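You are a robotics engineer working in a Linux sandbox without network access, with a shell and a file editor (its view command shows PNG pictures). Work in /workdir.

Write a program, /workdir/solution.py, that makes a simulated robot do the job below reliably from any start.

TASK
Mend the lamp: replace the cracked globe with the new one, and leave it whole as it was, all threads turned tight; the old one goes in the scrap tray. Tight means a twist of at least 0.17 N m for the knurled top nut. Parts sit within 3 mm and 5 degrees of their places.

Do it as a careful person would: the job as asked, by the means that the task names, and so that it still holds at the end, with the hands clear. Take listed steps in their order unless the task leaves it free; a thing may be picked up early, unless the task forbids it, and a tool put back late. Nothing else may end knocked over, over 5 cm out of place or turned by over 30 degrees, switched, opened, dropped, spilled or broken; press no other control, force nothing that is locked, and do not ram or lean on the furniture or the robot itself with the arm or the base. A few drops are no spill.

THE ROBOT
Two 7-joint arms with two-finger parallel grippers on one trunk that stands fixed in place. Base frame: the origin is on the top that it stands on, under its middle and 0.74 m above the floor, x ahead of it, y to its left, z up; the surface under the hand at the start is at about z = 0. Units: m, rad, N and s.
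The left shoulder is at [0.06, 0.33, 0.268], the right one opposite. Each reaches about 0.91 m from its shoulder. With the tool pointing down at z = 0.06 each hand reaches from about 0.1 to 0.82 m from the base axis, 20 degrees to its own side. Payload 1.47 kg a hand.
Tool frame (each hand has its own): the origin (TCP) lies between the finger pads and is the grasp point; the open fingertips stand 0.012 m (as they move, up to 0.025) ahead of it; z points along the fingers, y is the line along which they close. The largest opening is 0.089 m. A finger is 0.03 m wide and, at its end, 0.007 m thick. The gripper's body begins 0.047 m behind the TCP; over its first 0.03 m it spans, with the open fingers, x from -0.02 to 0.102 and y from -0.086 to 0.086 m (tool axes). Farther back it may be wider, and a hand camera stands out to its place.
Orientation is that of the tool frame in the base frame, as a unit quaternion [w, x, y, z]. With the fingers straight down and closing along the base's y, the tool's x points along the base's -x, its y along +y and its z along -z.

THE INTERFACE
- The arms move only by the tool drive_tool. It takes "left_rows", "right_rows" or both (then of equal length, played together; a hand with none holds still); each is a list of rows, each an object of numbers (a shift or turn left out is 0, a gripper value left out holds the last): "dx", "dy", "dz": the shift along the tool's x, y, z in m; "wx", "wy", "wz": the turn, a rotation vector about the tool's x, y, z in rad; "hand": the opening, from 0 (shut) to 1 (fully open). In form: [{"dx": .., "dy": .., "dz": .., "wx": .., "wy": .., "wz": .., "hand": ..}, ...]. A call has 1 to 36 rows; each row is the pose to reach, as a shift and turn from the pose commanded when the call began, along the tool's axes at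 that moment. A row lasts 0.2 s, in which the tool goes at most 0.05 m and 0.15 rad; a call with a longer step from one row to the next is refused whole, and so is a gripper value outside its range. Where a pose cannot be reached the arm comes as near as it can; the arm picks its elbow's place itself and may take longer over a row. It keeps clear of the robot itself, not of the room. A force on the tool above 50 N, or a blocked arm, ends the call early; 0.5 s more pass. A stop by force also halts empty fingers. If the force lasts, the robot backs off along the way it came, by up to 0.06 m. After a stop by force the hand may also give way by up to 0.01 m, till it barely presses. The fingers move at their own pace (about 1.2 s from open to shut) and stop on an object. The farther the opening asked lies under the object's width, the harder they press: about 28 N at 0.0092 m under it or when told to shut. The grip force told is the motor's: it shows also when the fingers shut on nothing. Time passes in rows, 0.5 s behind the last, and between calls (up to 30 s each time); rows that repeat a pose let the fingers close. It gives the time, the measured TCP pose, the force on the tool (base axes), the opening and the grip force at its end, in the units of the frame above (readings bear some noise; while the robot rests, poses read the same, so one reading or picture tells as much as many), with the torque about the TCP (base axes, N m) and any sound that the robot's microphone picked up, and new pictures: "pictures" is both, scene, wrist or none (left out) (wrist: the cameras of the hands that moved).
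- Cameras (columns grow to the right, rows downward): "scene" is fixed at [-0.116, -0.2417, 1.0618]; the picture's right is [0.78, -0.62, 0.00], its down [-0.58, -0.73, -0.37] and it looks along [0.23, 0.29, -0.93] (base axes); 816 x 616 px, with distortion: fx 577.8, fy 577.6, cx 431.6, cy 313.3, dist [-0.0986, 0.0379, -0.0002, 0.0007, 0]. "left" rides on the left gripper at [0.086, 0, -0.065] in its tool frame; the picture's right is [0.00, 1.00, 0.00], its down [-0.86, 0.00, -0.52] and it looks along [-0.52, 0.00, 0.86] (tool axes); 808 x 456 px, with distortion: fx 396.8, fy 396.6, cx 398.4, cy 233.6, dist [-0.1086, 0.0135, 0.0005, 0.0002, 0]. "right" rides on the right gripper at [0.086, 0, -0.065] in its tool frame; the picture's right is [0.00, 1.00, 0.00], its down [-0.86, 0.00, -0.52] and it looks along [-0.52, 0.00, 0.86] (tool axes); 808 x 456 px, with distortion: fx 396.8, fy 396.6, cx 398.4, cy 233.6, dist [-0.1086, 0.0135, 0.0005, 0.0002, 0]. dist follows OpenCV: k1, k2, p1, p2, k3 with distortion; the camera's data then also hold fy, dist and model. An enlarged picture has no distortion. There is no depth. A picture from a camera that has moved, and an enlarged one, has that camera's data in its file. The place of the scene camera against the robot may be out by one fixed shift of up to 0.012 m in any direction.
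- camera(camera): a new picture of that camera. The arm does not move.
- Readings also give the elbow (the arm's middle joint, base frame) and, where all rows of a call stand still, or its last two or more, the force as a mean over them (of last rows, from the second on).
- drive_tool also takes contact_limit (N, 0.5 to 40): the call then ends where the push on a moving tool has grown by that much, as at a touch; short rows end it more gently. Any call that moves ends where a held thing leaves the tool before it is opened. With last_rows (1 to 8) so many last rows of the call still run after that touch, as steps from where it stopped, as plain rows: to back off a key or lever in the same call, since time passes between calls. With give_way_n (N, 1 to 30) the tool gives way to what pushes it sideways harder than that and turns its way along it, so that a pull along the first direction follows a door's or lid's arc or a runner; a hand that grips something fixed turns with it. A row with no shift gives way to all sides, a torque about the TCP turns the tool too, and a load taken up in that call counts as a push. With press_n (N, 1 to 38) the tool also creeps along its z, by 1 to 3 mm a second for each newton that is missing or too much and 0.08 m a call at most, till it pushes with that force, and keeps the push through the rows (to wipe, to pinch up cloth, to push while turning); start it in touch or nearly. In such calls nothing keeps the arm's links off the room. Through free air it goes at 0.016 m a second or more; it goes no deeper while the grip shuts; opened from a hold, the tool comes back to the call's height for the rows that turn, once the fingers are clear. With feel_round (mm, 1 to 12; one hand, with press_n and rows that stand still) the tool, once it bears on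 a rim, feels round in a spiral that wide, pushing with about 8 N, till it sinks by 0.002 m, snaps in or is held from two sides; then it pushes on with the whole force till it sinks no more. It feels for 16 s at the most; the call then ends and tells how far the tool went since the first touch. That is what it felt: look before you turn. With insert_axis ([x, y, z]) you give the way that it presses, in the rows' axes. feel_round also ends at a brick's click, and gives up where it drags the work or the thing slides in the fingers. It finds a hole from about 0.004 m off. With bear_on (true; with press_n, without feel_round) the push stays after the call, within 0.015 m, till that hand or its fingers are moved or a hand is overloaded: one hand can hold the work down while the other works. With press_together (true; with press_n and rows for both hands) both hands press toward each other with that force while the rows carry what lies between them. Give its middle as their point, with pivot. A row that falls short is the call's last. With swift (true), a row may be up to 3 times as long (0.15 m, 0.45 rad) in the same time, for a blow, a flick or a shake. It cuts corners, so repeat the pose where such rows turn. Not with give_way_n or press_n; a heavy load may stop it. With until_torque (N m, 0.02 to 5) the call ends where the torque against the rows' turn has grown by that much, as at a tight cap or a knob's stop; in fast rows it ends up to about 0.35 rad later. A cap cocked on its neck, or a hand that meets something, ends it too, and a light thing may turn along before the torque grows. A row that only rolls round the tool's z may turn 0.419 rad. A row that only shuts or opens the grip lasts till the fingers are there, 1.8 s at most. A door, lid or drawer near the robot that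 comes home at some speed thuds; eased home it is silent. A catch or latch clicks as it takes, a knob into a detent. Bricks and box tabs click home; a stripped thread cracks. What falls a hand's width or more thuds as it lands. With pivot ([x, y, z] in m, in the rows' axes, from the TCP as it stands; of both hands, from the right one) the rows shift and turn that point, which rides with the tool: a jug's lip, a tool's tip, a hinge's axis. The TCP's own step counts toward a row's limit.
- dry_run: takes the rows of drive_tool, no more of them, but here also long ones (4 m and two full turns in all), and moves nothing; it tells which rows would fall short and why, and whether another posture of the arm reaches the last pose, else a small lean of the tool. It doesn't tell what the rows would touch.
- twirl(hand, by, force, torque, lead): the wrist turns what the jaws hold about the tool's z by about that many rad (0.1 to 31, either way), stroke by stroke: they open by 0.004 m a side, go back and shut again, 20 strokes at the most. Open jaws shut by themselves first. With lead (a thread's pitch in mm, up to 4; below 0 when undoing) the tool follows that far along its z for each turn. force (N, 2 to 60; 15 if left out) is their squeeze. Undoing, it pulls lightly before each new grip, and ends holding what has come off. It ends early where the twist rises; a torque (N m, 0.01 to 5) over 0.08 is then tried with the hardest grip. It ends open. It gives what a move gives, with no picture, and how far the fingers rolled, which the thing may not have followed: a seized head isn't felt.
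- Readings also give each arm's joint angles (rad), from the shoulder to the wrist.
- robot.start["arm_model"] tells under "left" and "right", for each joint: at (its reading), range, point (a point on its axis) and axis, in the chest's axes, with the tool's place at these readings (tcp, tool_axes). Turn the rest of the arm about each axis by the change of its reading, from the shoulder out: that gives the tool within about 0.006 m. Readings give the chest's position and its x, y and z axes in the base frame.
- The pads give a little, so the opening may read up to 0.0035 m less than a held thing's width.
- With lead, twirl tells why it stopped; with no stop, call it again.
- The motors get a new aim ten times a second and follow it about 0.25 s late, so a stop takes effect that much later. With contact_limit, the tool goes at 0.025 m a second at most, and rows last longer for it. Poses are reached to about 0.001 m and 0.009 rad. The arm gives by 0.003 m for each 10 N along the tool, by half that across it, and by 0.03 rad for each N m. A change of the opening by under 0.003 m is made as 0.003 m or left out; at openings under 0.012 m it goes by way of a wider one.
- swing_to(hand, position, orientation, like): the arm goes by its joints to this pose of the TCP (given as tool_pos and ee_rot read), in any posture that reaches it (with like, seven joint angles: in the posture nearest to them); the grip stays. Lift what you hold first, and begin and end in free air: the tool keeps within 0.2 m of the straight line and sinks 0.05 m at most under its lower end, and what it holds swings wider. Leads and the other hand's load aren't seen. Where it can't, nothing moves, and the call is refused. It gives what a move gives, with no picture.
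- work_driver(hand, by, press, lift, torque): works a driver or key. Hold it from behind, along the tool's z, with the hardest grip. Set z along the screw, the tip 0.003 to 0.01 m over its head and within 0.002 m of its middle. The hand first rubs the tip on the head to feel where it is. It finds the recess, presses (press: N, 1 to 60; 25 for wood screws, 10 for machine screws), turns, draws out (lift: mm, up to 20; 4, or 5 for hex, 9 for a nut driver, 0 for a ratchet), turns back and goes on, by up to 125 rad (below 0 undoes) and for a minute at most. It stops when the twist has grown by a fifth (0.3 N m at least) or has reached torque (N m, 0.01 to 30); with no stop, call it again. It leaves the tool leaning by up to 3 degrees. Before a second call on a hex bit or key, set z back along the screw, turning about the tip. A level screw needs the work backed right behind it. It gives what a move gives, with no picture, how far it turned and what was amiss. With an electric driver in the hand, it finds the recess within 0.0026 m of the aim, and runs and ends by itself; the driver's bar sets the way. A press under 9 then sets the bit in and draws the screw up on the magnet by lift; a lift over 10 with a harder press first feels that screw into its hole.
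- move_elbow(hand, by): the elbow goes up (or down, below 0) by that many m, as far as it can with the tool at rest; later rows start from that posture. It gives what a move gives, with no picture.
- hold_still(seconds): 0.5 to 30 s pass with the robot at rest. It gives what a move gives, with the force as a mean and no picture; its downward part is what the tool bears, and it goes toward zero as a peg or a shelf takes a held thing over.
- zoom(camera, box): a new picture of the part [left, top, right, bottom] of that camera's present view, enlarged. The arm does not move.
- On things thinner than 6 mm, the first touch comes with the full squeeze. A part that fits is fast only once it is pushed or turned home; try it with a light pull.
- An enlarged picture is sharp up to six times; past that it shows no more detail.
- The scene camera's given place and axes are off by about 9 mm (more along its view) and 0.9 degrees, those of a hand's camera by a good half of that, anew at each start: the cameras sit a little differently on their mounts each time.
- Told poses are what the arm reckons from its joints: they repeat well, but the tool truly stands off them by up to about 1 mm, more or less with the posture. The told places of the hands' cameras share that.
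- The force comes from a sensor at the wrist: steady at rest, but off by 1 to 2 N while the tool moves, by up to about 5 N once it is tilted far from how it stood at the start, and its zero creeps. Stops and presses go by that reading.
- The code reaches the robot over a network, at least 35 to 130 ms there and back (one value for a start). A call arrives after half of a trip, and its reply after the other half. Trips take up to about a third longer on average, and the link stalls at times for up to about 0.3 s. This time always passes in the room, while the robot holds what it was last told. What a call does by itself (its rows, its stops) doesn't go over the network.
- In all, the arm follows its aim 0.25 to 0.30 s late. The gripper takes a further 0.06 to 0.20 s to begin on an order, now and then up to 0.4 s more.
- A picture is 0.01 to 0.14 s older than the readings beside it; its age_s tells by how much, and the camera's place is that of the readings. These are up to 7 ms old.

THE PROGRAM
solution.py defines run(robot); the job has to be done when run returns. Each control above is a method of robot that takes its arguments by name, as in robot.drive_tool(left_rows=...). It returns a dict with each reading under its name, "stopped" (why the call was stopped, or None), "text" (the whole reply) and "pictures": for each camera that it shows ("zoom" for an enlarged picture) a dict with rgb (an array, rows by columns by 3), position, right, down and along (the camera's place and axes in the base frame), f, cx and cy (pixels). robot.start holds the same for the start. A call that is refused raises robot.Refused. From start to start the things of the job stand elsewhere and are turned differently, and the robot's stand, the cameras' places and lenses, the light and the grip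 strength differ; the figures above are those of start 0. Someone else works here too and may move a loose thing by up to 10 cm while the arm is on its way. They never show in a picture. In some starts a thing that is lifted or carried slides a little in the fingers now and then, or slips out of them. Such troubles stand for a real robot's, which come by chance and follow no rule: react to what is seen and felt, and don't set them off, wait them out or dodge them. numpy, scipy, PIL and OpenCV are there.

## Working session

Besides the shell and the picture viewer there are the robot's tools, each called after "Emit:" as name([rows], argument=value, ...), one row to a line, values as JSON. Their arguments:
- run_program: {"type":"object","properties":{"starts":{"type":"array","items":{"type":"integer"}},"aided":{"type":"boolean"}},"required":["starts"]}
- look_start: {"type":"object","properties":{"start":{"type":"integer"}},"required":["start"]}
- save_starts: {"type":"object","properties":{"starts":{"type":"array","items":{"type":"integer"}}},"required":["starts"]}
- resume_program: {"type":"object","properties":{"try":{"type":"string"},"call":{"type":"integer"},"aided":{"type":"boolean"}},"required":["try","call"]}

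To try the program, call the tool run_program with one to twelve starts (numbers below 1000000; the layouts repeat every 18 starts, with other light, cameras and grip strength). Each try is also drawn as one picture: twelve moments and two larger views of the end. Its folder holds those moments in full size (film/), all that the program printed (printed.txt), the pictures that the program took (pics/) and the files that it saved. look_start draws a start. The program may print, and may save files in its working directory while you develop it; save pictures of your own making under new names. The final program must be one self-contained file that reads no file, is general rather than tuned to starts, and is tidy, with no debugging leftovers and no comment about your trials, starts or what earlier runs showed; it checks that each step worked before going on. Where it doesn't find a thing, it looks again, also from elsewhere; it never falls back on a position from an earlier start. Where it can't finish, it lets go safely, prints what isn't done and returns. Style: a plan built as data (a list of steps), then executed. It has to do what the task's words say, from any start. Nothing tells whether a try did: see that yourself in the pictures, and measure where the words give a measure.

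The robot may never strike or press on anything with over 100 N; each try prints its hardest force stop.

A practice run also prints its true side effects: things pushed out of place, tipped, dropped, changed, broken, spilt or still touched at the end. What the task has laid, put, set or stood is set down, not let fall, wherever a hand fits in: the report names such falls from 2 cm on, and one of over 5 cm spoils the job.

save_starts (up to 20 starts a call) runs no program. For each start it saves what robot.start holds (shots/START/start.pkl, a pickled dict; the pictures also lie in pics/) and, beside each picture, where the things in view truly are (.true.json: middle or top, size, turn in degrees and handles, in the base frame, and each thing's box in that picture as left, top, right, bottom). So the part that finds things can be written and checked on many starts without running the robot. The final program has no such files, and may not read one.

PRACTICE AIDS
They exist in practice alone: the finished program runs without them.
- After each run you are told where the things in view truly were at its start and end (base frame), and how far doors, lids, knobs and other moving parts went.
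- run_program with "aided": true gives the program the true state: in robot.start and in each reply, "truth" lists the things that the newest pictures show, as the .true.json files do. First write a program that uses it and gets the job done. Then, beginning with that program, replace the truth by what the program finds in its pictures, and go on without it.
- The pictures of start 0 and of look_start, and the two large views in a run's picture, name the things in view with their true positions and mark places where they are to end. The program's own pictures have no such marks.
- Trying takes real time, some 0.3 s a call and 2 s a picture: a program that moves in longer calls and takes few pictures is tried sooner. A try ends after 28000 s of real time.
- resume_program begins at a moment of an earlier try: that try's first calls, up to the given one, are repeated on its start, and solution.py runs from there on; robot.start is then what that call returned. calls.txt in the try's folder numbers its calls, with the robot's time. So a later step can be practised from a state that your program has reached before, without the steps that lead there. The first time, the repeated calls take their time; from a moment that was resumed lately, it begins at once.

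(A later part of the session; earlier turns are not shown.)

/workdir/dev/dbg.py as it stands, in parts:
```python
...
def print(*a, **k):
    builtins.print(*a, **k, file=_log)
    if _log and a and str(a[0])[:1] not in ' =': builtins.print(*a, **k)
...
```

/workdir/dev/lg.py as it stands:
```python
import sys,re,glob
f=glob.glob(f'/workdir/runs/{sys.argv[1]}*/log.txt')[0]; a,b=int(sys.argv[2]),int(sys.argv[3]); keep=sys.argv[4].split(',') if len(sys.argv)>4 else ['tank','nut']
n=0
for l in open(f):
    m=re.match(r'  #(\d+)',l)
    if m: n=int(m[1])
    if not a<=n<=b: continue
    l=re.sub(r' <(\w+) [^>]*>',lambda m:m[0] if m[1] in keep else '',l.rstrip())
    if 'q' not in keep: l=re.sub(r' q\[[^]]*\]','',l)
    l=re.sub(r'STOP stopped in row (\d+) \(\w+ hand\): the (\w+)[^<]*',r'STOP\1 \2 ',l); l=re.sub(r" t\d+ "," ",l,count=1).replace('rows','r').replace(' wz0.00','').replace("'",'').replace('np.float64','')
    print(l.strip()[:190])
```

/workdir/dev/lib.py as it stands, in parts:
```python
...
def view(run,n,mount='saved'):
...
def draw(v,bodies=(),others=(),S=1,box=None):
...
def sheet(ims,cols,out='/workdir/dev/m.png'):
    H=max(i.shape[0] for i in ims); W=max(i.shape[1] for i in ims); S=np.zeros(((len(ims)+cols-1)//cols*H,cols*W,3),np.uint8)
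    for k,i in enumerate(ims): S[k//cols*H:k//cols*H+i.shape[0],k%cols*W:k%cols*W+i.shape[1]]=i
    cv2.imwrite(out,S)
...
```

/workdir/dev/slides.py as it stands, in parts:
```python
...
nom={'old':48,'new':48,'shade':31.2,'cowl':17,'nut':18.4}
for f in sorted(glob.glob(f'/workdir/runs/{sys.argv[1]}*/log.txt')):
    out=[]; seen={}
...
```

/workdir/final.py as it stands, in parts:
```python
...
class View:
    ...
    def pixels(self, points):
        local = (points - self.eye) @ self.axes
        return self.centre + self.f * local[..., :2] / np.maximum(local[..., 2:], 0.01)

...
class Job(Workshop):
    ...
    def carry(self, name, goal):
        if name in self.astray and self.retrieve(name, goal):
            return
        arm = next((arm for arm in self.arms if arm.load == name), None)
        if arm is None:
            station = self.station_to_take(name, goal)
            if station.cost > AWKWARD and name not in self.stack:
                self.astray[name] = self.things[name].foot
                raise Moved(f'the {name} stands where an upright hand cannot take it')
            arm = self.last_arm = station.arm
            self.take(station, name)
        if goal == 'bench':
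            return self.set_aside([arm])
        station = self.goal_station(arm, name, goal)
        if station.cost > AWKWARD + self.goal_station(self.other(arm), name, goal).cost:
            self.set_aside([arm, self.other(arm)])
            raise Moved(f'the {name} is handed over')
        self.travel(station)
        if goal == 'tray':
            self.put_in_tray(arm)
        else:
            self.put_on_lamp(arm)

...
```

Emit:
run_program(starts=[72,73,77,81,84,85], aided=true)

```text
start 72: the program ran to its end; ended at 416 s after 225 calls; force stops 0; side effects: none; picture: runs/045_start72/film.png
truly, at the start (base frame, m): new globe middle [0.056, -0.193, 0.04], turned -172.0 degrees; lamp shade middle [0.13, -0.05, 0.179], turned -90.0 degrees; vent cowl middle [0.13, -0.05, 0.207], turned -90.0 degrees; knurled top nut middle [0.13, -0.05, 0.224], turned -90.0 degrees; cracked globe middle [0.13, -0.05, 0.134], turned -90.0 degrees; scrap tray top [0.231, 0.236, 0.004], turned -117.0 degrees; lamp leaflet middle [0.466, 0.205, 0.133], turned -90.0 degrees; lamp tank middle [0.13, -0.05, 0.112], turned -90.0 degrees
truly, at the end (base frame, m): new globe middle [0.056, -0.193, 0.04], turned -172.0 degrees; lamp shade middle [0.13, -0.05, 0.179], turned -90.0 degrees; vent cowl middle [0.13, -0.05, 0.207], turned -90.0 degrees; knurled top nut middle [0.201, -0.056, 0.012], turned -120.0 degrees; cracked globe middle [0.129, -0.05, 0.134], turned -90.0 degrees; scrap tray top [0.231, 0.236, 0.004], turned -117.0 degrees; lamp tank middle [0.129, -0.05, 0.112], turned -90.0 degrees
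find the lamp, the scrap tray and the new globe: the left camera is set
INJECT drop of top nut near [267 -7 341]
unscrew the top nut and set it aside: the top nut is not in the fingers
unscrew the top nut and set it aside: the place is out of reach
unscrew the top nut and set it aside: the place is out of reach
unscrew the top nut and set it aside: the place is out of reach
unscrew the top nut and set it aside: the place is out of reach
unscrew the top nut and set it aside: the place is out of reach
unscrew the top nut and set it aside: the place is out of reach
unscrew the top nut and set it aside: the place is out of reach
unscrew the top nut and set it aside: the place is out of reach
unscrew the top nut and set it aside: the place is out of reach
Not done: unscrew the top nut and set it aside; set the cowl aside; set the shade aside; put the cracked globe in the scrap tray; fit the new globe; put the shade back; put the cowl back; start the top nut on its thread; run the top nut down; turn the top nut tight; take the hands clear and look the lamp over
real 808 cpu 124 sim 416.4 pics 41 MB 408

start 73: the program ran to its end; ended at 385 s after 185 calls; force stops 0; side effects: none; picture: runs/045_start73/film.png
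truly, at the start (base frame, m): new globe middle [0.28, -0.021, 0.04], turned 173.0 degrees; lamp shade middle [0.438, -0.198, 0.179], turned 135.0 degrees; vent cowl middle [0.438, -0.198, 0.207], turned 135.0 degrees; knurled top nut middle [0.438, -0.198, 0.224], turned 135.0 degrees; cracked globe middle [0.438, -0.198, 0.134], turned 135.0 degrees; scrap tray top [0.656, -0.302, 0.004], turned 162.0 degrees; lamp leaflet middle [0.44, -0.611, 0.133], turned 152.0 degrees; lamp tank middle [0.438, -0.198, 0.112], turned 135.0 degrees
truly, at the end (base frame, m): new globe middle [0.28, -0.021, 0.04], turned 173.0 degrees; lamp shade middle [0.44, -0.197, 0.179], turned 138.0 degrees; vent cowl middle [0.44, -0.197, 0.207], turned 138.0 degrees; knurled top nut middle [0.204, -0.134, 0.012], turned -89.0 degrees; cracked globe middle [0.44, -0.197, 0.134], turned 138.0 degrees; scrap tray top [0.656, -0.302, 0.004], turned 162.0 degrees; lamp tank middle [0.44, -0.197, 0.112], turned 138.0 degrees
find the lamp, the scrap tray and the new globe: the right camera is set
INJECT drop of top nut near [275 -120 340]
unscrew the top nut and set it aside: the top nut is not in the fingers
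unscrew the top nut and set it aside: the left arm fell short
unscrew the top nut and set it aside: the left arm cannot make way
unscrew the top nut and set it aside: the left arm cannot make way
unscrew the top nut and set it aside: the left arm cannot make way
unscrew the top nut and set it aside: the left arm cannot make way
unscrew the top nut and set it aside: the left arm cannot make way
unscrew the top nut and set it aside: the left arm cannot make way
unscrew the top nut and set it aside: the left arm cannot make way
unscrew the top nut and set it aside: the left arm cannot make way
Not done: unscrew the top nut and set it aside; set the cowl aside; set the shade aside; put the cracked globe in the scrap tray; fit the new globe; put the shade back; put the cowl back; start the top nut on its thread; run the top nut down; turn the top nut tight; take the hands clear and look the lamp over
real 746 cpu 134 sim 385.0 pics 14 MB 370

start 77: the program ran to its end; ended at 946 s after 480 calls; force stops 0; side effects: lamp globe broken; picture: runs/045_start77/film.png
truly, at the start (base frame, m): new globe middle [-0.003, -0.195, 0.04], turned -37.0 degrees; lamp shade middle [0.13, -0.15, 0.179], turned -90.0 degrees; vent cowl middle [0.13, -0.15, 0.207], turned -90.0 degrees; knurled top nut middle [0.13, -0.15, 0.224], turned -90.0 degrees; scrap tray top [0.242, 0.165, 0.004], turned -79.0 degrees; lamp leaflet middle [0.511, -0.009, 0.133], turned -89.0 degrees; lamp tank middle [0.13, -0.15, 0.112], turned -90.0 degrees; scrap tray middle [0.242, 0.165, 0.02], turned -79.0 degrees
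truly, at the end (base frame, m): new globe middle [8.157, 11.066, -60.704], turned -112.0 degrees; lamp shade middle [0.32, -0.03, 0.022], turned 73.0 degrees; vent cowl middle [0.289, -0.225, 0.007], turned 58.0 degrees; knurled top nut middle [0.215, 0.0, 0.01], turned 91.0 degrees; cracked globe middle [0.24, 0.162, 0.044], turned 141.0 degrees; scrap tray top [0.242, 0.165, 0.004], turned -79.0 degrees; scrap tray middle [0.242, 0.165, 0.02], turned -79.0 degrees; lamp tank middle [0.13, -0.148, 0.112], turned 79.0 degrees
find the lamp, the scrap tray and the new globe: the left camera is set
INJECT drop of top nut near [130 -150 336]
unscrew the top nut and set it aside: the top nut is not in the fingers
unscrew the top nut and set it aside: the top nut is not in the fingers
INJECT drop of cowl near [130 -148 327]
set the cowl aside: the cowl is not in the fingers
INJECT drop of shade near [305 -90 340]
set the shade aside: the shade is not in the fingers
fit the new globe: the new globe stands elsewhere
INJECT drop of new globe near [-19 -108 280]
fit the new globe: the new globe is not in the fingers
fit the new globe: the new globe is nowhere to be seen
fit the new globe: the new globe is nowhere to be seen
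fit the new globe: the place is out of reach
fit the new globe: the place is out of reach
fit the new globe: the place is out of reach
fit the new globe: the place is out of reach
fit the new globe: the place is out of reach
fit the new globe: the place is out of reach
Not done: fit the new globe; put the shade back; put the cowl back; start the top nut on its thread; run the top nut down; turn the top nut tight; take the hands clear and look the lamp over
real 1636 cpu 339 sim 946.0 pics 140 MB 521

start 81: the program ran to its end; ended at 776 s after 376 calls; force stops 7, the hardest at 73 N; side effects: lamp old globe broken; lamp old globe was dropped, not set down; picture: runs/045_start81/film.png
truly, at the start (base frame, m): new globe middle [0.391, 0.502, 0.04], turned 16.0 degrees; lamp shade middle [0.42, 0.3, 0.179], turned 90.0 degrees; vent cowl middle [0.42, 0.3, 0.207], turned 90.0 degrees; knurled top nut middle [0.42, 0.3, 0.224], turned 90.0 degrees; cracked globe middle [0.42, 0.3, 0.134], turned 90.0 degrees; scrap tray top [0.47, 0.04, 0.004], turned 128.0 degrees; lamp leaflet middle [0.218, 0.022, 0.133], turned 96.0 degrees; lamp tank middle [0.42, 0.3, 0.112], turned 90.0 degrees
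truly, at the end (base frame, m): new globe middle [0.391, 0.502, 0.04], turned 16.0 degrees; lamp shade middle [0.261, 0.465, 0.022], turned 103.0 degrees; vent cowl middle [0.395, -0.135, 0.007], turned 73.0 degrees; knurled top nut middle [0.363, 0.167, 0.01], turned 66.0 degrees; cracked globe middle [-8.592, -10.859, -60.748], turned 143.0 degrees; scrap tray top [0.47, 0.04, 0.004], turned 128.0 degrees
find the lamp, the scrap tray and the new globe: the left camera is set
INJECT drop of top nut near [425 180 340]
unscrew the top nut and set it aside: the top nut is not in the fingers
INJECT drop of cowl near [420 299 337]
set the cowl aside: the cowl is not in the fingers
INJECT drop of shade near [507 427 339]
set the shade aside: the shade is not in the fingers
INJECT drop of cracked globe near [470 170 338]
put the cracked globe in the scrap tray: the cracked globe is not in the fingers
put the cracked globe in the scrap tray: the left arm was stopped: stopped (left hand): the force on the tool passed its limit at 50 N (the readings are from after the stop); the commanded pose is now the measured one
put the cracked globe in the scrap tray: the left arm was stopped: stopped (left hand): the force on the tool passed its limit at 73 N (the readings are from after the stop); the commanded pose is now the measured one
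put the cracked globe in the scrap tray: the left arm was stopped: stopped (left hand): the force on the tool passed its limit at 61 N (the readings are from after the stop); the commanded pose is now the measured one
put the cracked globe in the scrap tray: the left arm was stopped: stopped (left hand): the force on the tool passed its limit at 50 N (the readings are from after the stop); the commanded pose is now the measured one
put the cracked globe in the scrap tray: the left arm took another posture than planned
put the cracked globe in the scrap tray: the left arm was stopped: stopped (left hand): the force on the tool passed its limit at 50 N (the readings are from after the stop); the commanded pose is now the measured one
put the cracked globe in the scrap tray: the left arm was stopped: stopped (left hand): the force on the tool passed its limit at 50 N (the readings are from after the stop); the commanded pose is now the measured one
put the cracked globe in the scrap tray: the left arm was stopped: stopped (left hand): the force on the tool passed its limit at 50 N (the readings are from after the stop); the commanded pose is now the measured one
put the cracked globe in the scrap tray: the left arm took another posture than planned
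Not done: put the cracked globe in the scrap tray; fit the new globe; put the shade back; put the cowl back; start the top nut on its thread; run the top nut down; turn the top nut tight; take the hands clear and look the lamp over
real 1318 cpu 219 sim 776.4 pics 52 MB 418

start 84: the program ran to its end; ended at 734 s after 344 calls; force stops 0; side effects: none; picture: runs/045_start84/film.png
truly, at the start (base frame, m): new globe middle [0.187, 0.182, 0.04], turned 122.0 degrees; lamp shade middle [0.07, 0.15, 0.179], turned 90.0 degrees; vent cowl middle [0.07, 0.15, 0.207], turned 90.0 degrees; knurled top nut middle [0.07, 0.15, 0.224], turned 90.0 degrees; scrap tray top [0.157, -0.071, 0.004], turned 107.0 degrees
truly, at the end (base frame, m): new globe middle [0.16, 0.252, 0.029], turned -119.0 degrees; lamp shade middle [0.215, 0.301, 0.022], turned 169.0 degrees; vent cowl middle [0.231, 0.091, 0.007], turned 72.0 degrees; knurled top nut middle [0.246, 0.211, 0.01], turned 148.0 degrees; cracked globe middle [0.157, -0.07, 0.044], turned 39.0 degrees; scrap tray top [0.157, -0.071, 0.004], turned 107.0 degrees; lamp tank middle [0.07, 0.149, 0.112], turned 91.0 degrees
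find the lamp, the scrap tray and the new globe: the right camera is set
INJECT drop of top nut near [232 57 339]
unscrew the top nut and set it aside: the top nut is not in the fingers
INJECT drop of cowl near [69 148 324]
set the cowl aside: the cowl is not in the fingers
INJECT drop of new globe near [186 181 207]
fit the new globe: the new globe is not in the fingers
fit the new globe: the place is out of reach
fit the new globe: the place is out of reach
fit the new globe: the place is out of reach
fit the new globe: the place is out of reach
fit the new globe: the place is out of reach
fit the new globe: the place is out of reach
fit the new globe: the place is out of reach
fit the new globe: the place is out of reach
fit the new globe: the place is out of reach
Not done: fit the new globe; put the shade back; put the cowl back; start the top nut on its thread; run the top nut down; turn the top nut tight; take the hands clear and look the lamp over
real 1270 cpu 232 sim 734.4 pics 61 MB 409

start 85: the program ran to its end; ended at 906 s after 497 calls; force stops 0; side effects: none; picture: runs/045_start85/film.png
truly, at the start (base frame, m): new globe middle [0.203, -0.129, 0.04], turned 165.0 degrees; lamp shade middle [0.22, -0.3, 0.179], turned 90.0 degrees; vent cowl middle [0.22, -0.3, 0.207], turned 90.0 degrees; knurled top nut middle [0.22, -0.3, 0.224], turned 90.0 degrees; cracked globe middle [0.22, -0.3, 0.134], turned 90.0 degrees; scrap tray top [0.195, -0.609, 0.004], turned 100.0 degrees; lamp tank middle [0.22, -0.3, 0.112], turned 90.0 degrees; scrap tray middle [0.195, -0.609, 0.02], turned 100.0 degrees
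truly, at the end (base frame, m): new globe middle [0.203, -0.129, 0.04], turned 165.0 degrees; lamp shade middle [0.219, -0.299, 0.179], turned 90.0 degrees; vent cowl middle [0.276, -0.045, 0.007], turned 136.0 degrees; knurled top nut middle [0.185, -0.016, 0.01], turned 128.0 degrees; cracked globe middle [0.219, -0.3, 0.134], turned 91.0 degrees; scrap tray top [0.195, -0.609, 0.004], turned 100.0 degrees
find the lamp, the scrap tray and the new globe: the left arm refused a move: it found no way there; nothing moved
find the lamp, the scrap tray and the new globe: the left arm refused a move: it found no way there; nothing moved
find the lamp, the scrap tray and the new globe: the left camera is set
INJECT drop of top nut near [318 -167 335]
unscrew the top nut and set it aside: the top nut is not in the fingers
unscrew the top nut and set it aside: the right camera is set
INJECT drop of shade near [219 -300 293]
set the shade aside: the shade is not in the fingers
set the shade aside: the right arm cannot make way
set the shade aside: the right arm cannot make way
set the shade aside: the right arm cannot make way
set the shade aside: no clear way was found
set the shade aside: no clear way was found
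set the shade aside: the shade was not found
set the shade aside: the right arm cannot make way
set the shade aside: the right arm took another posture than planned
set the shade aside: the right arm took another posture than planned
Not done: set the shade aside; put the cracked globe in the scrap tray; fit the new globe; put the shade back; put the cowl back; start the top nut on its thread; run the top nut down; turn the top nut tight; take the hands clear and look the lamp over
real 1437 cpu 244 sim 905.8 pics 128 MB 556
```

```bash
cd /workdir && cat > dev/ev.py <<'E'
import sys,re,glob
# condensed event log: python3 dev/ev.py RUN [first last]
f=glob.glob(f'/workdir/runs/{sys.argv[1]}*/log.txt')[0]; a,b=(int(x) for x in (sys.argv[2:4] or (0,9999)))
n=0; on=False; out=[]
for l in open(f):
    m=re.match(r'  #(\d+)',l)
    if m: n=int(m[1])
    if l.startswith('INJECT') or 'not in the fingers' in l: on=True
    if l.startswith('===='): on=False
    if not (on and a<=n<=b): continue
    l=l.rstrip()
    if m:
        t=' '.join(x for x in re.findall(r'<[^>]*>',l) if not x.startswith('<leaf'))
        if 'STOP' in l and 'asked' not in l: t+=' '+l[l.index('STOP'):][:60]
        if not t: continue
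        l=f'#{n} {t}'
    elif l.startswith(' travel'): l='T'+l.split()[1][0]+l.split()[3].split('.')[0]
    elif l.startswith('    fit') or l.startswith(' recover') or l.startswith(' retrieve'): continue
    elif l.startswith('    poses'): l=' '.join(l.split(' ')[:4+5+9])
    l=l.strip()
    if out and l[0]=='T' and len(l)<8: out[-1]+=' '+l
    else: out.append(l)
print('\n'.join(x[:200] for x in out))
E
python3 dev/ev.py 045_start72 0 185; echo; python3 dev/ev.py 045_start73; echo;  python3 dev/ev.py 045_start84 0 300
```

```text
INJECT drop of top nut near [267 -7 341]
#151 <nut [201 -56 12] y-120 t90>
unscrew the top nut and set it aside: the top nut is not in the fingers
locate top nut Tl6 Tl14 Tl21
search nut v[11, 12, 13] 0.15: 0.82[190 -58] 0.77[197 -60] 0.75[203 -58] Tl36 Tl53 Tl59
search nut v[14, 15, 16] 0.15: 0.81[191 -59] 0.81[202 -56] 0.77[195 -62]
poses nut v[14, 15, 16] 0.77@[199 -53 11]t130h67 0.72@[200 -53 10]t131h38 0.72@[199 -53 13]t47h51
pinch top nut Tl1071
unscrew the top nut and set it aside: the place is out of reach
locate top nut Tl26 Tl51 Tl54
search nut v[17, 18, 19] 0.15: 0.79[191 -58] 0.76[201 -58] 0.75[198 -61]
poses nut v[17, 18, 19] 0.78@[198 -53 9]t180h73 0.77@[200 -54 11]t133h-31 0.76@[198 -56 11]t132h-98
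pinch top nut Tl1061
unscrew the top nut and set it aside: the place is out of reach
locate top nut Tl31 Tl51 Tl54
search nut v[20, 21, 22] 0.15: 0.82[190 -59] 0.80[197 -61] 0.78[203 -59]
poses nut v[20, 21, 22] 0.78@[199 -53 11]t130h67 0.76@[198 -54 9]t180h117 0.73@[200 -54 11]t132h-30
pinch top nut Tl1072
unscrew the top nut and set it aside: the place is out of reach
locate top nut Tl31 Tl51

INJECT drop of top nut near [275 -120 340]
#150 <nut [283 -122 10] y160 t0>
unscrew the top nut and set it aside: the top nut is not in the fingers
locate top nut Tr1 Tr7 Tr15
search nut v[11, 12, 13] 0.15: 0.83[283 -122] 0.74[283 -131] 0.74[276 -122]
poses nut v[11, 12, 13] 0.84@[283 -121 4]t179h133 0.81@[283 -122 10]t0h-175 0.56@[285 -121 7]t135h35
pinch top nut Tl50
#165 <nut [244 -130 66] y160 t0>
#166 <nut [244 -130 319] y172 t1>
#167 <nut [231 -134 318] y168 t34>
lay_down left Tl73
#169 <nut [155 -121 378] y175 t33>
#170 <nut [134 -135 267] y-25 t34>
#171 <nut [152 -135 278] y-86 t89>
#172 <nut [152 -135 52] y-86 t89>
#173 <nut [205 -135 16] y-86 t89>
#174 <nut [204 -134 12] y-89 t90>
unscrew the top nut and set it aside: the left arm fell short
locate top nut Tr4
unscrew the top nut and set it aside: the left arm cannot make way
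locate top nut Tr14
unscrew the top nut and set it aside: the left arm cannot make way
locate top nut Tr14
unscrew the top nut and set it aside: the left arm cannot make way
locate top nut Tr15
unscrew the top nut and set it aside: the left arm cannot make way
locate top nut Tr15
unscrew the top nut and set it aside: the left arm cannot make way
locate top nut Tr15
unscrew the top nut and set it aside: the left arm cannot make way
locate top nut Tr16
unscrew the top nut and set it aside: the left arm cannot make way
locate top nut Tr18
unscrew the top nut and set it aside: the left arm cannot make way
Not done: unscrew the top nut and set it aside; set the cowl aside; set the shade aside; put the cracked globe in the scrap tray; fit the new globe; put the shade back; put the cowl back; start the to
real 746 cpu 134 sim 385.0 pics 14 MB 370

INJECT drop of top nut near [232 57 339]
#155 <nut [221 63 10] y179 t0>
unscrew the top nut and set it aside: the top nut is not in the fingers
locate top nut Tr1 Tr3 Tr45
search nut v[11, 12, 13] 0.15: 0.82[219 62] 0.78[212 55] 0.77[219 52]
poses nut v[11, 12, 13] 0.57@[219 62 9]t4h44 0.51@[220 63 9]t129h37 0.50@[220 61 9]t133h-28
take right cost 19.8 top nut Tr19
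#170 <nut [221 62 321] y179 t0>
set_aside Tr40
#171 <nut [245 210 322] y148 t0>
#173 <nut [246 211 101] y148 t0>
#174 <nut [246 211 14] y148 t0>
#175 <nut [246 211 10] y148 t0>
INJECT drop of cowl near [69 148 324]
#185 <cowl [69 150 207] y86 t0>
set the cowl aside: the cowl is not in the fingers
take right cost 0.9 cowl Tr0
#196 <cowl [69 149 237] y86 t0>
#197 <cowl [70 149 323] y86 t0>
set_aside Tr24
#198 <cowl [232 89 324] y72 t0>
#200 <cowl [231 91 97] y72 t0>
#201 <cowl [231 91 12] y72 t0>
#202 <cowl [231 91 7] y72 t0>
INJECT drop of new globe near [186 181 207]
#253 <new [135 225 29] y65 t90>
#254 <new [147 227 29] y-117 t90>
fit the new globe: the new globe is not in the fingers
#255 <new [160 252 29] y-119 t90>
locate new globe Tr4 Tr41 Tr57
search new v[33, 34, 35] 0.15: 0.71[189 220] 0.54[118 246] 0.50[133 244] Tr5 Tr34 Tr57
search new v[36, 37, 38] 0.15: 0.71[185 222] 0.53[125 256] 0.52[167 231]
poses new v[36, 37, 38] 0.47@[171 259 29]t116h-118 0.47@[157 250 28]t90h152 0.47@[157 250 28]t90h152
pinch new globe Tr1069
fit the new globe: the place is out of reach
locate new globe Tr3 Tr47
search new v[39, 40] 0.15: 0.72[186 220] 0.56[121 251] 0.56[146 254]
poses new v[39, 40] 0.73@[158 249 30]t91h151 0.72@[158 249 30]t91h152 0.66@[158 249 30]t91h152 0.58@[158
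pinch new globe Tr1072
fit the new globe: the place is out of reach
locate new globe Tr1 Tr16 Tr84
search new v[41, 42, 43] 0.15: 0.72[188 220] 0.53[125 257] 0.50[164 229]
poses new v[41, 42, 43] 0.58@[157 249 29]t91h152 0.54@[157 249 29]t91h152 0.54@[157 249 29]t91h152
pinch new globe Tr1067
fit the new globe: the place is out of reach
locate new globe Tr0 Tr25 Tr57
search new v[44, 45, 46] 0.15: 0.70[187 219] 0.54[164 228] 0.53[125 257]
poses new v[44, 45, 46] 0.46@[176 256 30]t116h-118 0.45@[165 262 30]t116h-118 0.42@[159 248 30]t90h-28
pinch new globe Tr1064
fit the new globe: the place is out of reach
locate new globe Tr4
```

```bash
cd /workdir && python3 dev/ev.py 045_start77 0 400 | grep -v "^#.*<\(nut\|cowl\|shade\) \[[0-9-]* [0-9-]* [123][0-9][0-9]\]" | head -90; echo; python3 dev/ev.py 045_start81 | grep -v "^#.*<\(nut\|cowl\|shade\) \[[0-9-]* [0-9-]* [123][0-9][0-9]\]" | head -100
```

```text
INJECT drop of top nut near [130 -150 336]
unscrew the top nut and set it aside: the top nut is not in the fingers
take left cost 6.4 top nut Tl6
unscrew left
#163 <tank [129 -150 112] y3 t0>
unscrew the top nut and set it aside: the top nut is not in the fingers
take left cost 6.3 top nut Tl6
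unscrew left
#174 <tank [130 -148 112] y79 t0>
set_aside Tl3
#180 <nut [215 -1 13] y91 t0>
#181 <nut [215 0 10] y91 t0>
INJECT drop of cowl near [130 -148 327]
set the cowl aside: the cowl is not in the fingers
take left cost 0.3 cowl Tl0
set_aside Tl5
#205 <old [130 -148 134] y71 t0>
#206 <cowl [289 -225 96] y58 t0>
#207 <cowl [289 -224 11] y58 t0>
#208 <cowl [289 -225 7] y58 t0>
INJECT drop of shade near [305 -90 340]
#220 <shade [300 -95 22] y180 t0>
set the shade aside: the shade is not in the fingers
locate shade Tl1 Tl4 Tl21
search shade v[26, 27, 28] 0.15: 0.93[301 -95] 0.36[435 -132] 0.35[420 -116]
poses shade v[26, 27, 28] 0.94@[300 -95 22]t0h6 0.18@[302 -98 32]t131h106 0.17@[301 -89 33]t127h-67
take left cost 2.2 shade Tl2
set_aside Tl3
#239 <shade [320 -30 26] y73 t0>
#240 <shade [320 -30 22] y73 t0>
INJECT drop of new globe near [-19 -108 280]
#272 <new [-139 -48 -43] y-149 t151>
#273 <new [8157 11066 -60704] y-112 t26>
fit the new globe: the new globe is not in the fingers
locate new globe Tl3 Tl38 Tl70
REFUSED swing_to it found no way there; nothing moved
REFUSED swing_to it found no way there; nothing moved
search new v[40, 41, 42] 0.15:
hunt new globe
search new v[43, 44, 45] 0.2:
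search new v[43, 44, 45] 0.75: 0.13[269 -159] 0.12[261 119] 0.12[297 -445] Tl1
search new v[46, 47, 48, 49, 50] 0.2:
search new v[46, 47, 48, 49, 50] 0.75: 0.16[249 119] 0.16[277 125] 0.15[245 131] Tl2
search new v[51, 52, 53, 54, 55] 0.2:
search new v[51, 52, 53, 54, 55] 0.75: 0.14[255 119] 0.13[277 125] 0.13[261 153] Tl1
search new v[56, 57, 58, 59, 60] 0.2:
search new v[56, 57, 58, 59, 60] 0.75: 0.22[255 125] 0.17[283 137] 0.16[255 153] Tl1
search new v[61, 62, 63, 64, 65] 0.2:
search new v[61, 62, 63, 64, 65] 0.75: 0.27[249 125] 0.23[277 131] 0.22[255 153] Tl14
search new v[66, 67, 68, 69, 70] 0.2:
search new v[66, 67, 68, 69, 70] 0.75: 0.18[277 137] 0.17[255 125] 0.12[243 183] Tr37
search new v[71, 72, 73, 74, 75] 0.2:
search new v[71, 72, 73, 74, 75] 0.75: 0.13[255 131] 0.13[283 143] 0.12[243 183] Tr4
REFUSED swing_to it found no way there; nothing moved
search new v[76, 77, 78, 79, 80] 0.2:
search new v[76, 77, 78, 79, 80] 0.75: 0.13[219 183] 0.13[255 131] 0.12[283 143]
fit the new globe: the new globe is nowhere to be seen
locate new globe
hunt new globe
search new v[81, 82, 83] 0.2:
search new v[81, 82, 83] 0.75: 0.12[255 131] 0.12[283 143] 0.12[219 183] Tr1
search new v[84, 85, 86, 87, 88] 0.2:
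search new v[84, 85, 86, 87, 88] 0.75: 0.12[283 143] 0.12[255 131] 0.12[219 183] Tr1
search new v[89, 90, 91, 92, 93] 0.2:
search new v[89, 90, 91, 92, 93] 0.75: 0.12[255 131] 0.12[-151 219] 0.12[283 143] Tr1
search new v[94, 95, 96, 97, 98] 0.2:
search new v[94, 95, 96, 97, 98] 0.75: 0.13[283 143] 0.13[243 131] 0.13[219 183] Tr0
search new v[99, 100, 101, 102, 103] 0.2:
search new v[99, 100, 101, 102, 103] 0.75: 0.19[447 -195] 0.17[469 -223] 0.15[419 -207] Tr15

INJECT drop of top nut near [425 180 340]
#151 <nut [426 188 10] y60 t0>
unscrew the top nut and set it aside: the top nut is not in the fingers
locate top nut Tl13 Tl28 Tl43
search nut v[11, 12, 13] 0.15: 0.76[423 190] 0.69[417 187] 0.67[426 178]
poses nut v[11, 12, 13] 0.66@[425 188 9]t1h-94 0.53@[426 188 6]t179h161 0.52@[426 188 11]t99h150
pinch top nut Tl19
#169 <nut [434 169 76] y60 t0>
lay_down left Tl26
#174 <nut [520 178 77] y4 t0>
#175 <nut [530 195 10] y4 t0>
locate top nut Tl2 Tl28 Tl52
search nut v[14, 15, 16] 0.15: 0.82[526 196] 0.75[526 187] 0.72[533 190]
poses nut v[14, 15, 16] 0.66@[528 194 5]t177h82 0.66@[529 194 10]t2h118 0.59@[529 195 9]t96h101
pinch top nut Tl82
#195 <nut [505 164 67] y4 t0>
lay_down left Tl49
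#200 <nut [382 135 73] y68 t2>
#201 <nut [363 168 12] y68 t2>
#202 <nut [363 167 10] y66 t0>
locate top nut Tl4 Tl10 Tl39
search nut v[17, 18, 19] 0.15: 0.79[363 168] 0.78[363 158] 0.72[356 161]
poses nut v[17, 18, 19] 0.72@[362 166 10]t2h15 0.59@[362 167 5]t178h-6 0.58@[363 167 10]t37h32
INJECT drop of cowl near [420 299 337]
set the cowl aside: the cowl is not in the fingers
take left cost 8.7 cowl Tl8
set_aside Tl19
#233 <cowl [395 -134 97] y73 t0>
#234 <cowl [394 -134 12] y73 t0>
#235 <cowl [395 -135 7] y73 t0>
INJECT drop of shade near [507 427 339]
#248 <shade [494 410 22] y112 t0>
set the shade aside: the shade is not in the fingers
locate shade Tl22 Tl23 Tl75
search shade v[28, 29, 30] 0.15: 0.91[494 410] 0.35[527 368] 0.29[475 386]
poses shade v[28, 29, 30] 0.90@[494 410 22]t0h163 0.17@[499 408 34]t129h140 0.16@[499 408 34]t129h134
take left cost 32.1 shade Tl32
set_aside Tl12
#275 <shade [260 465 27] y103 t0>
#276 <shade [260 465 22] y103 t0>
INJECT drop of cracked globe near [470 170 338]
#288 <old [630 283 29] y15 t90>
#289 <old [-8592 -10859 -60748] y143 t101>
put the cracked globe in the scrap tray: the cracked globe is not in the fingers
locate cracked globe Tl6 Tl18 Tl47
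search old v[36, 37, 38] 0.15: 0.18[380 229] 0.15[432 208] 0.14[398 201]
hunt cracked globe
search old v[39, 40, 41] 0.2: 0.11[348 103] 0.11[337 149]
search old v[39, 40, 41] 0.75: 0.44[-153 299] 0.43[-153 347] 0.40[-189 563] Tl17 Tl39
#311  STOP stopped (left hand): the force on the tool passed its l
put the cracked globe in the scrap tray: the left arm was stopped: stopped (left hand): the force on the tool passed its limit at 50 N (the readings are from after the stop); the commanded pose is now
locate cracked globe Tl19 Tl48
#321  STOP stopped (left hand): the force on the tool passed its l
put the cracked globe in the scrap tray: the left arm was stopped: stopped (left hand): the force on the tool passed its limit at 73 N (the readings are from after the stop); the commanded pose is now
locate cracked globe Tl19 Tl48
#329  STOP stopped (left hand): the force on the tool passed its l
put the cracked globe in the scrap tray: the left arm was stopped: stopped (left hand): the force on the tool passed its limit at 61 N (the readings are from after the stop); the commanded pose is now
locate cracked globe Tl18 Tl50 Tl54
#343  STOP stopped (left hand): the force on the tool passed its l
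put the cracked globe in the scrap tray: the left arm was stopped: stopped (left hand): the force on the tool passed its limit at 50 N (the readings are from after the stop); the commanded pose is now
locate cracked globe Tl20 Tl50
put the cracked globe in the scrap tray: the left arm took another posture than planned
locate cracked globe Tl13 Tl52
#356  STOP stopped (left hand): the force on the tool passed its l
put the cracked globe in the scrap tray: the left arm was stopped: stopped (left hand): the force on the tool passed its limit at 50 N (the readings are from after the stop); the commanded pose is now
locate cracked globe Tl14 Tl54
#359  STOP stopped (left hand): the force on the tool passed its l
put the cracked globe in the scrap tray: the left arm was stopped: stopped (left hand): the force on the tool passed its limit at 50 N (the readings are from after the stop); the commanded pose is now
locate cracked globe Tl13 Tl56 Tl74
#375  STOP stopped (left hand): the force on the tool passed its l
put the cracked globe in the scrap tray: the left arm was stopped: stopped (left hand): the force on the tool passed its limit at 50 N (the readings are from after the stop); the commanded pose is now
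locate cracked globe Tl20
put the cracked globe in the scrap tray: the left arm took another posture than planned
Not done: put the cracked globe in the scrap tray; fit the new globe; put the shade back; put the cowl back; start the top nut on its thread; run the top nut down; turn the top nut tight; take the han
real 1318 cpu 219 sim 776.4 pics 52 MB 418
```

```bash
cd /workdir && python3 dev/ev.py 045_start85 | grep -v "^#.*<\(nut\|cowl\) \[[0-9-]* [0-9-]* [123][0-9][0-9]\]" | head -70
```

```text
INJECT drop of top nut near [318 -167 335]
#176 <nut [330 -13 10] y144 t0>
unscrew the top nut and set it aside: the top nut is not in the fingers
locate top nut Tl3 Tl24 Tr57
search lamp v[13] 0.15: 0.80[224 -302] 0.14[182 -353] 0.12[140 -170]
calibrate right lamp
unscrew the top nut and set it aside: the right camera is set
locate top nut Tr2 Tr3 Tl43
search nut v[16, 17, 18] 0.15: 0.75[322 -18] 0.72[325 -25] 0.64[335 -25] Tl0 Tl18 Tr21
search nut v[19, 20, 21] 0.15: 0.81[330 -14] 0.76[330 -20] 0.72[324 -20]
poses nut v[19, 20, 21] 0.52@[330 -15 10]t0h-142 0.49@[331 -12 10]t130h119 0.47@[332 -15 8]t127h25
take left cost 12.9 top nut Tl12
set_aside Tl4
#216 <nut [185 -15 99] y127 t0>
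#217 <nut [185 -16 14] y127 t0>
#218 <nut [185 -16 10] y128 t0>
INJECT drop of shade near [219 -300 293]
#243 <shade [219 -299 179] y90 t0>
set the shade aside: the shade is not in the fingers
search lamp v[30] 0.15: 0.13[190 -422] 0.12[82 -311] 0.11[178 -368]
hunt lamp
search lamp v[31, 32, 33] 0.75: 0.16[207 -291] 0.13[111 -297] 0.13[177 -261] Tr38
search lamp v[34, 35, 36, 37, 38] 0.75: 0.14[219 -297] 0.12[111 -303] Tr2
search lamp v[39, 40, 41, 42, 43] 0.75: 0.15[219 -297] Tr17
search lamp v[44, 45, 46, 47, 48] 0.75: 0.28[219 -297] 0.17[87 -279] Tr1
search lamp v[49, 50, 51, 52, 53] 0.75: 0.20[219 -297] 0.10[207 -429] Tl4
search lamp v[54, 55, 56, 57, 58] 0.75: 0.16[213 -303] Tr30
locate shade
hunt shade
search shade v[59, 60, 61] 0.2: 0.44[267 -361] 0.38[248 -358] 0.36[171 -265] Tl14 Tl36
set the shade aside: the right arm cannot make way
locate shade Tl9 Tl39
set the shade aside: the right arm cannot make way
locate shade Tl9 Tl40
set the shade aside: the right arm cannot make way
locate shade Tl9 Tr48
search shade v[65, 66] 0.15: 0.27[242 -353] 0.25[203 -401] 0.22[217 -395] Tr32 Tr19
set the shade aside: no clear way was found
locate shade Tr18 Tr39
set the shade aside: no clear way was found
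locate shade Tr18 Tr41 Tl88
search shade v[69, 70, 71] 0.15: 0.37[270 -334] 0.31[158 -343] 0.30[189 -352] Tr14 Tr2 Tr45
search shade v[72, 73, 74] 0.15: 0.28[283 -269] 0.27[268 -288] 0.26[311 -290] Tr1 Tr1 Tl27
search shade v[75, 76, 77] 0.15: 0.31[291 -328] 0.29[285 -328] 0.27[288 -331] Tr13 Tr14 Tl49
search shade v[78, 79, 80] 0.15: 0.34[268 -353] 0.31[268 -356] 0.27[253 -348] Tr4 Tr14 Tr48
search shade v[81, 82, 83] 0.15: 0.24[258 -292] 0.23[302 -247] 0.22[297 -298] Tl2 Tr3 Tr29
search shade v[84, 85, 86] 0.15: 0.38[286 -341] 0.34[289 -347] 0.33[271 -333] Tr0 Tr2 Tr55
search shade v[87, 88, 89] 0.15: 0.35[185 -214] 0.27[210 -247] 0.27[225 -199] Tr3 Tl12 Tr71
search shade v[90, 91, 92] 0.15: 0.34[163 -249] 0.32[166 -248] 0.30[172 -263]
set the shade aside: the shade was not found
locate shade Tl1 Tl22 Tl84
search shade v[93, 94, 95] 0.15: 0.40[186 -391] 0.32[144 -280] 0.31[180 -382] Tr25 Tr43 Tl51
search shade v[96, 97, 98] 0.15: 0.36[286 -345] 0.34[295 -341] 0.34[277 -338] Tr14 Tr5 Tr43
search shade v[99, 100, 101] 0.15: 0.32[258 -226] 0.27[264 -355] 0.27[291 -331] Tl1 Tr17 Tl17
search shade v[102, 103, 104] 0.15: 0.17[187 -279] 0.17[157 -279] 0.11[185 -278]
hunt shade
search shade v[105, 106, 107] 0.2: 0.42[126 -247] 0.35[135 -247] 0.31[117 -253] Tl4 Tl27 Tr53
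search shade v[108, 109, 110] 0.15: 0.32[139 -290] 0.31[151 -269] 0.27[176 -263] Tl15 Tl43
search shade v[111, 112] 0.15:
hunt shade
search shade v[113, 114, 115] 0.2: 0.43[189 -265] 0.40[240 -142] 0.35[177 -265] Tl0
set the shade aside: the right arm cannot make way
locate shade Tl2 Tr3 Tl27
search shade v[116, 117, 118] 0.15: 0.43[124 -279] 0.30[119 -278] 0.26[133 -278] Tl12 Tl28 Tr50
search shade v[119, 120, 121] 0.15: 0.27[149 -259] 0.26[251 -277] 0.26[165 -298]
poses shade v[119, 120, 121] 0.18@[168 -227 32]t134h147 0.16@[180 -227 32]t134h56 0.14@[150 -249 59]t90h-150
hunt shade
search shade v[122, 123, 124] 0.2: 0.46[186 -259] 0.46[177 -259] 0.44[152 -250]
search shade v[122, 123, 124] 0.75: 0.47[174 -258] 0.47[189 -258] 0.43[150 -249] Tr15
set the shade aside: the right arm took another posture than planned
```

```bash
cd /workdir && python3 dev/lg.py 045_start77 143 176 nut,tank,cowl | cut -c1-200
```

```text
#143 l r1  p[129.8 -149.9 246.9] e[-0.3 -0.4 1.5] r[2 2 14] w34.3/0 F[-0.1 -0.1 -0.2] T-0.01
#144 l r4 wz1.57  p[130.2 -149.6 247.2] e[0.1 -0.1 -0.2] r[1 -2 3] w34.3/0 F[-0.4 0.4 -0.2] T0.00
#145 l r1  p[130.3 -149.3 247.0] e[0.2 0.2 -0.4] r[1 -2 4] w23.1/28 F[-0.8 0.6 -0.1] T0.01
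#146 l r4 wz-1.57  p[129.5 -149.8 247.4] e[-0.6 -0.3 1.7] r[1 4 12] w23.1/28 F[-3.0 2.5 4.4] T0.00
#147 l r1  p[129.4 -149.7 247.3] e[-0.7 -0.2 1.6] r[3 4 16] w34.3/0 F[-0.5 0.1 -0.3] T0.01
#148 l r4 wz1.58  p[130.0 -149.4 247.3] e[-0.1 0.1 -0.4] r[1 -2 -2] w34.3/0 F[0.1 0.0 0.1] T0.00
#149 l r1 wz-0.02  p[130.9 -149.6 248.2] e[0.8 -0.1 0.5] r[2 -3 7] w34.3/0 F[0.0 0.0 -0.2] T-0.01
#150 l r1  p[129.8 -150.3 248.3] e[-0.3 -0.8 0.6] r[2 -3 7] w23.1/27 F[0.5 -0.5 -0.1] T0.01
#151 l r4 wz-1.57  p[130.4 -149.6 248.5] e[0.3 -0.1 0.1] r[0 2 8] w23.1/28 F[0.0 -1.4 0.3] T0.00 <nut [130 -149 230] y-44 t0>
#152 l r11 {contact: (7.15)} p[130.6 -149.3 260.9] e[0.5 0.2 0.4] r[1 4 4] w23.1/28 F[-0.2 -0.3 -0.7] T0.01 <nut [130 -149 242] y-45 t0>
INJECT drop of top nut near [130 -150 336]
#153 l r2  p[130.8 -149.7 336.5] e[0.7 -0.2 0.2] r[-2 2 4] w29.7/0 F[0.4 0.1 -0.4] T0.01 <nut [130 -150 230] y-51 t0>
#154 l r1  p[130.6 -149.8 336.7] e[-0.2 -0.1 0.2] r[0 0 0] w0.0/23 F[0.3 0.0 0.0] T0.01
unscrew the top nut and set it aside: the top nut is not in the fingers
recover
#155 l r1  p[130.6 -149.9 336.6] e[-0.2 -0.2 0.1] r[0 0 0] w45.1/0 F[0.3 -0.1 0.0] T0.01
#156 camera {camera: left}
fit lamp v[11] foot[130.1 -149.9 0.0] d[-0.0 -0.3 0.0] tilt[0 0] found 0.79
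fit nut v[11] foot[128.9 -149.3 215.7] d[-1.3 0.6 1.7] tilt[-1 1] found 0.60
take left cost 6.4 top nut
travel left cost 6.4
#157 l swing  p[129.9 -150.1 340.2] e[-0.2 -0.2 0.2] r[3 -1 -3] w45.1/0 F[0.0 0.2 -0.1] T0.00 like[1.24 0.02 0.19 1.70 -0.00 1.43 -0.54]
#158 camera {camera: left}
fit lamp v[12] foot[129.8 -149.7 0.0] d[-0.3 0.1 -0.0] tilt[0 0] found 0.81
#159 l r2 wz-0.00  p[129.7 -149.5 272.4] e[-0.1 0.2 -0.4] r[6 -1 -1] w45.1/0 F[0.1 0.5 -0.1] T0.01
#160 camera {camera: left}
fit lamp v[13] foot[129.7 -150.0 0.0] d[-0.1 -0.2 0.0] tilt[0 -0] found 0.74
#161 l r5 wz-0.00 {contact: 5} p[129.3 -149.9 248.5] e[-0.4 0.1 0.6] r[4 -2 -1] w45.1/0 F[-0.2 -0.1 0.4] T0.01
unscrew left
#162 l r1  p[130.0 -150.0 247.6] e[0.3 -0.0 -0.3] r[4 -2 -1] w24.1/28 F[1.7 -0.9 0.2] T0.00
#163 l r4 wz-1.57  p[129.6 -149.8 247.9] e[-0.1 0.2 -0.7] r[2 -0 -0] w23.1/28 F[-0.1 0.5 0.1] T0.01 <tank [129 -150 112] y3 t0>
#164 l r10 wz-0.00 {contact: (7.05)} p[129.7 -149.6 259.8] e[-0.0 0.4 -0.1] r[4 -1 -0] w23.1/28 F[0.1 0.1 -0.9] T0.00 <nut [130 -150 242] y43 t0>
#165 l r3 wz-0.00  p[129.7 -149.9 340.1] e[-0.0 0.1 0.1] r[4 -1 -0] w0.0/21 F[-0.3 -0.2 0.2] T0.00 STOP3 held <nut [129 -150 230] y57 t0>
unscrew the top nut and set it aside: the top nut is not in the fingers
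recover
#166 l r1  p[129.4 -150.0 339.9] e[-0.3 -0.1 -0.2] r[0 0 0] w44.8/0 F[-0.2 -0.1 0.1] T0.00
#167 camera {camera: left}
fit lamp v[14] foot[129.8 -149.4 0.0] d[0.1 0.6 0.0] tilt[0 0] found 0.82
fit nut v[14] foot[128.4 -149.1 215.7] d[-1.4 0.3 1.7] tilt[-1 1] found 0.52
take left cost 6.3 top nut
travel left cost 6.3
#168 l swing  p[129.8 -149.7 339.6] e[-0.0 -0.3 -0.4] r[1 -2 1] w44.8/0 F[0.3 0.3 -0.6] T0.00 like[1.24 0.02 0.19 1.70 -0.00 1.42 -0.54]
#169 camera {camera: left}
fit lamp v[15] foot[129.5 -149.2 0.0] d[-0.3 0.2 -0.0] tilt[0 0] found 0.75
#170 l r2 wz-0.00  p[129.3 -149.1 272.3] e[-0.2 0.1 -0.5] r[2 -3 4] w44.8/0 F[0.1 -0.1 -0.2] T0.01
#171 camera {camera: left}
fit lamp v[16] foot[129.7 -149.2 0.0] d[0.2 -0.0 0.0] tilt[0 0] found 0.71
#172 l r5 wz-0.00 {contact: 5} p[129.4 -149.5 247.4] e[-0.3 -0.3 -0.5] r[1 -2 4] w44.8/0 F[0.3 0.4 -0.4] T0.00
unscrew left
#173 l r1  p[129.5 -149.4 247.6] e[-0.2 -0.2 -0.3] r[1 -4 4] w24.5/28 F[1.2 -0.3 -0.1] T0.01
#174 l r4 wz-1.57  p[129.7 -148.7 247.7] e[0.0 0.5 -0.9] r[4 -1 2] w23.1/27 F[1.0 1.2 -0.3] T0.02 <tank [130 -148 112] y79 t0>
#175 l r10 {contact: 7.0} p[129.4 -149.0 259.6] e[-0.3 0.2 -0.1] r[0 -0 0] w23.1/28 F[0.1 0.0 -0.9] T0.01 <cowl [130 -148 207] y71 t0> <nut [130 -149 242] y133 t0>
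#176 l r3  p[130.2 -148.7 339.9] e[0.5 0.5 -0.1] r[2 2 0] w23.1/28 F[0.3 0.0 -0.9] T0.00 <nut [130 -149 322] y133 t0>
set_aside
travel left cost 3.3
```

```bash
cd /workdir && cat > dev/t78.py <<'E'
exec(open('/workdir/dev/lib.py').read())
ims=[]
for run,ns,p in (('045_start72',(11,12,13,14,15,16),(.201,-.056,.012)),('045_start73',(11,12,13),(.283,-.122,.01)),('045_start84',(11,12,13),(.221,.063,.01)),('045_start81',(11,12,13,14,15,16),None),('045_start85',(19,20,21),(.33,-.013,.01))):
    for n in ns:
        v=view(run,n); P=np.array(p if p else v.d['truth']['nut'][0]); u=v.pixels(P).astype(int); u=np.clip(u,50,[810,430])
        ims.append(draw(v,S=3,box=(u[0]-50,u[1]-50,u[0]+50,u[1]+50)))
sheet(ims,6)
E
python3 dev/t78.py
```

```text
(no output)
```

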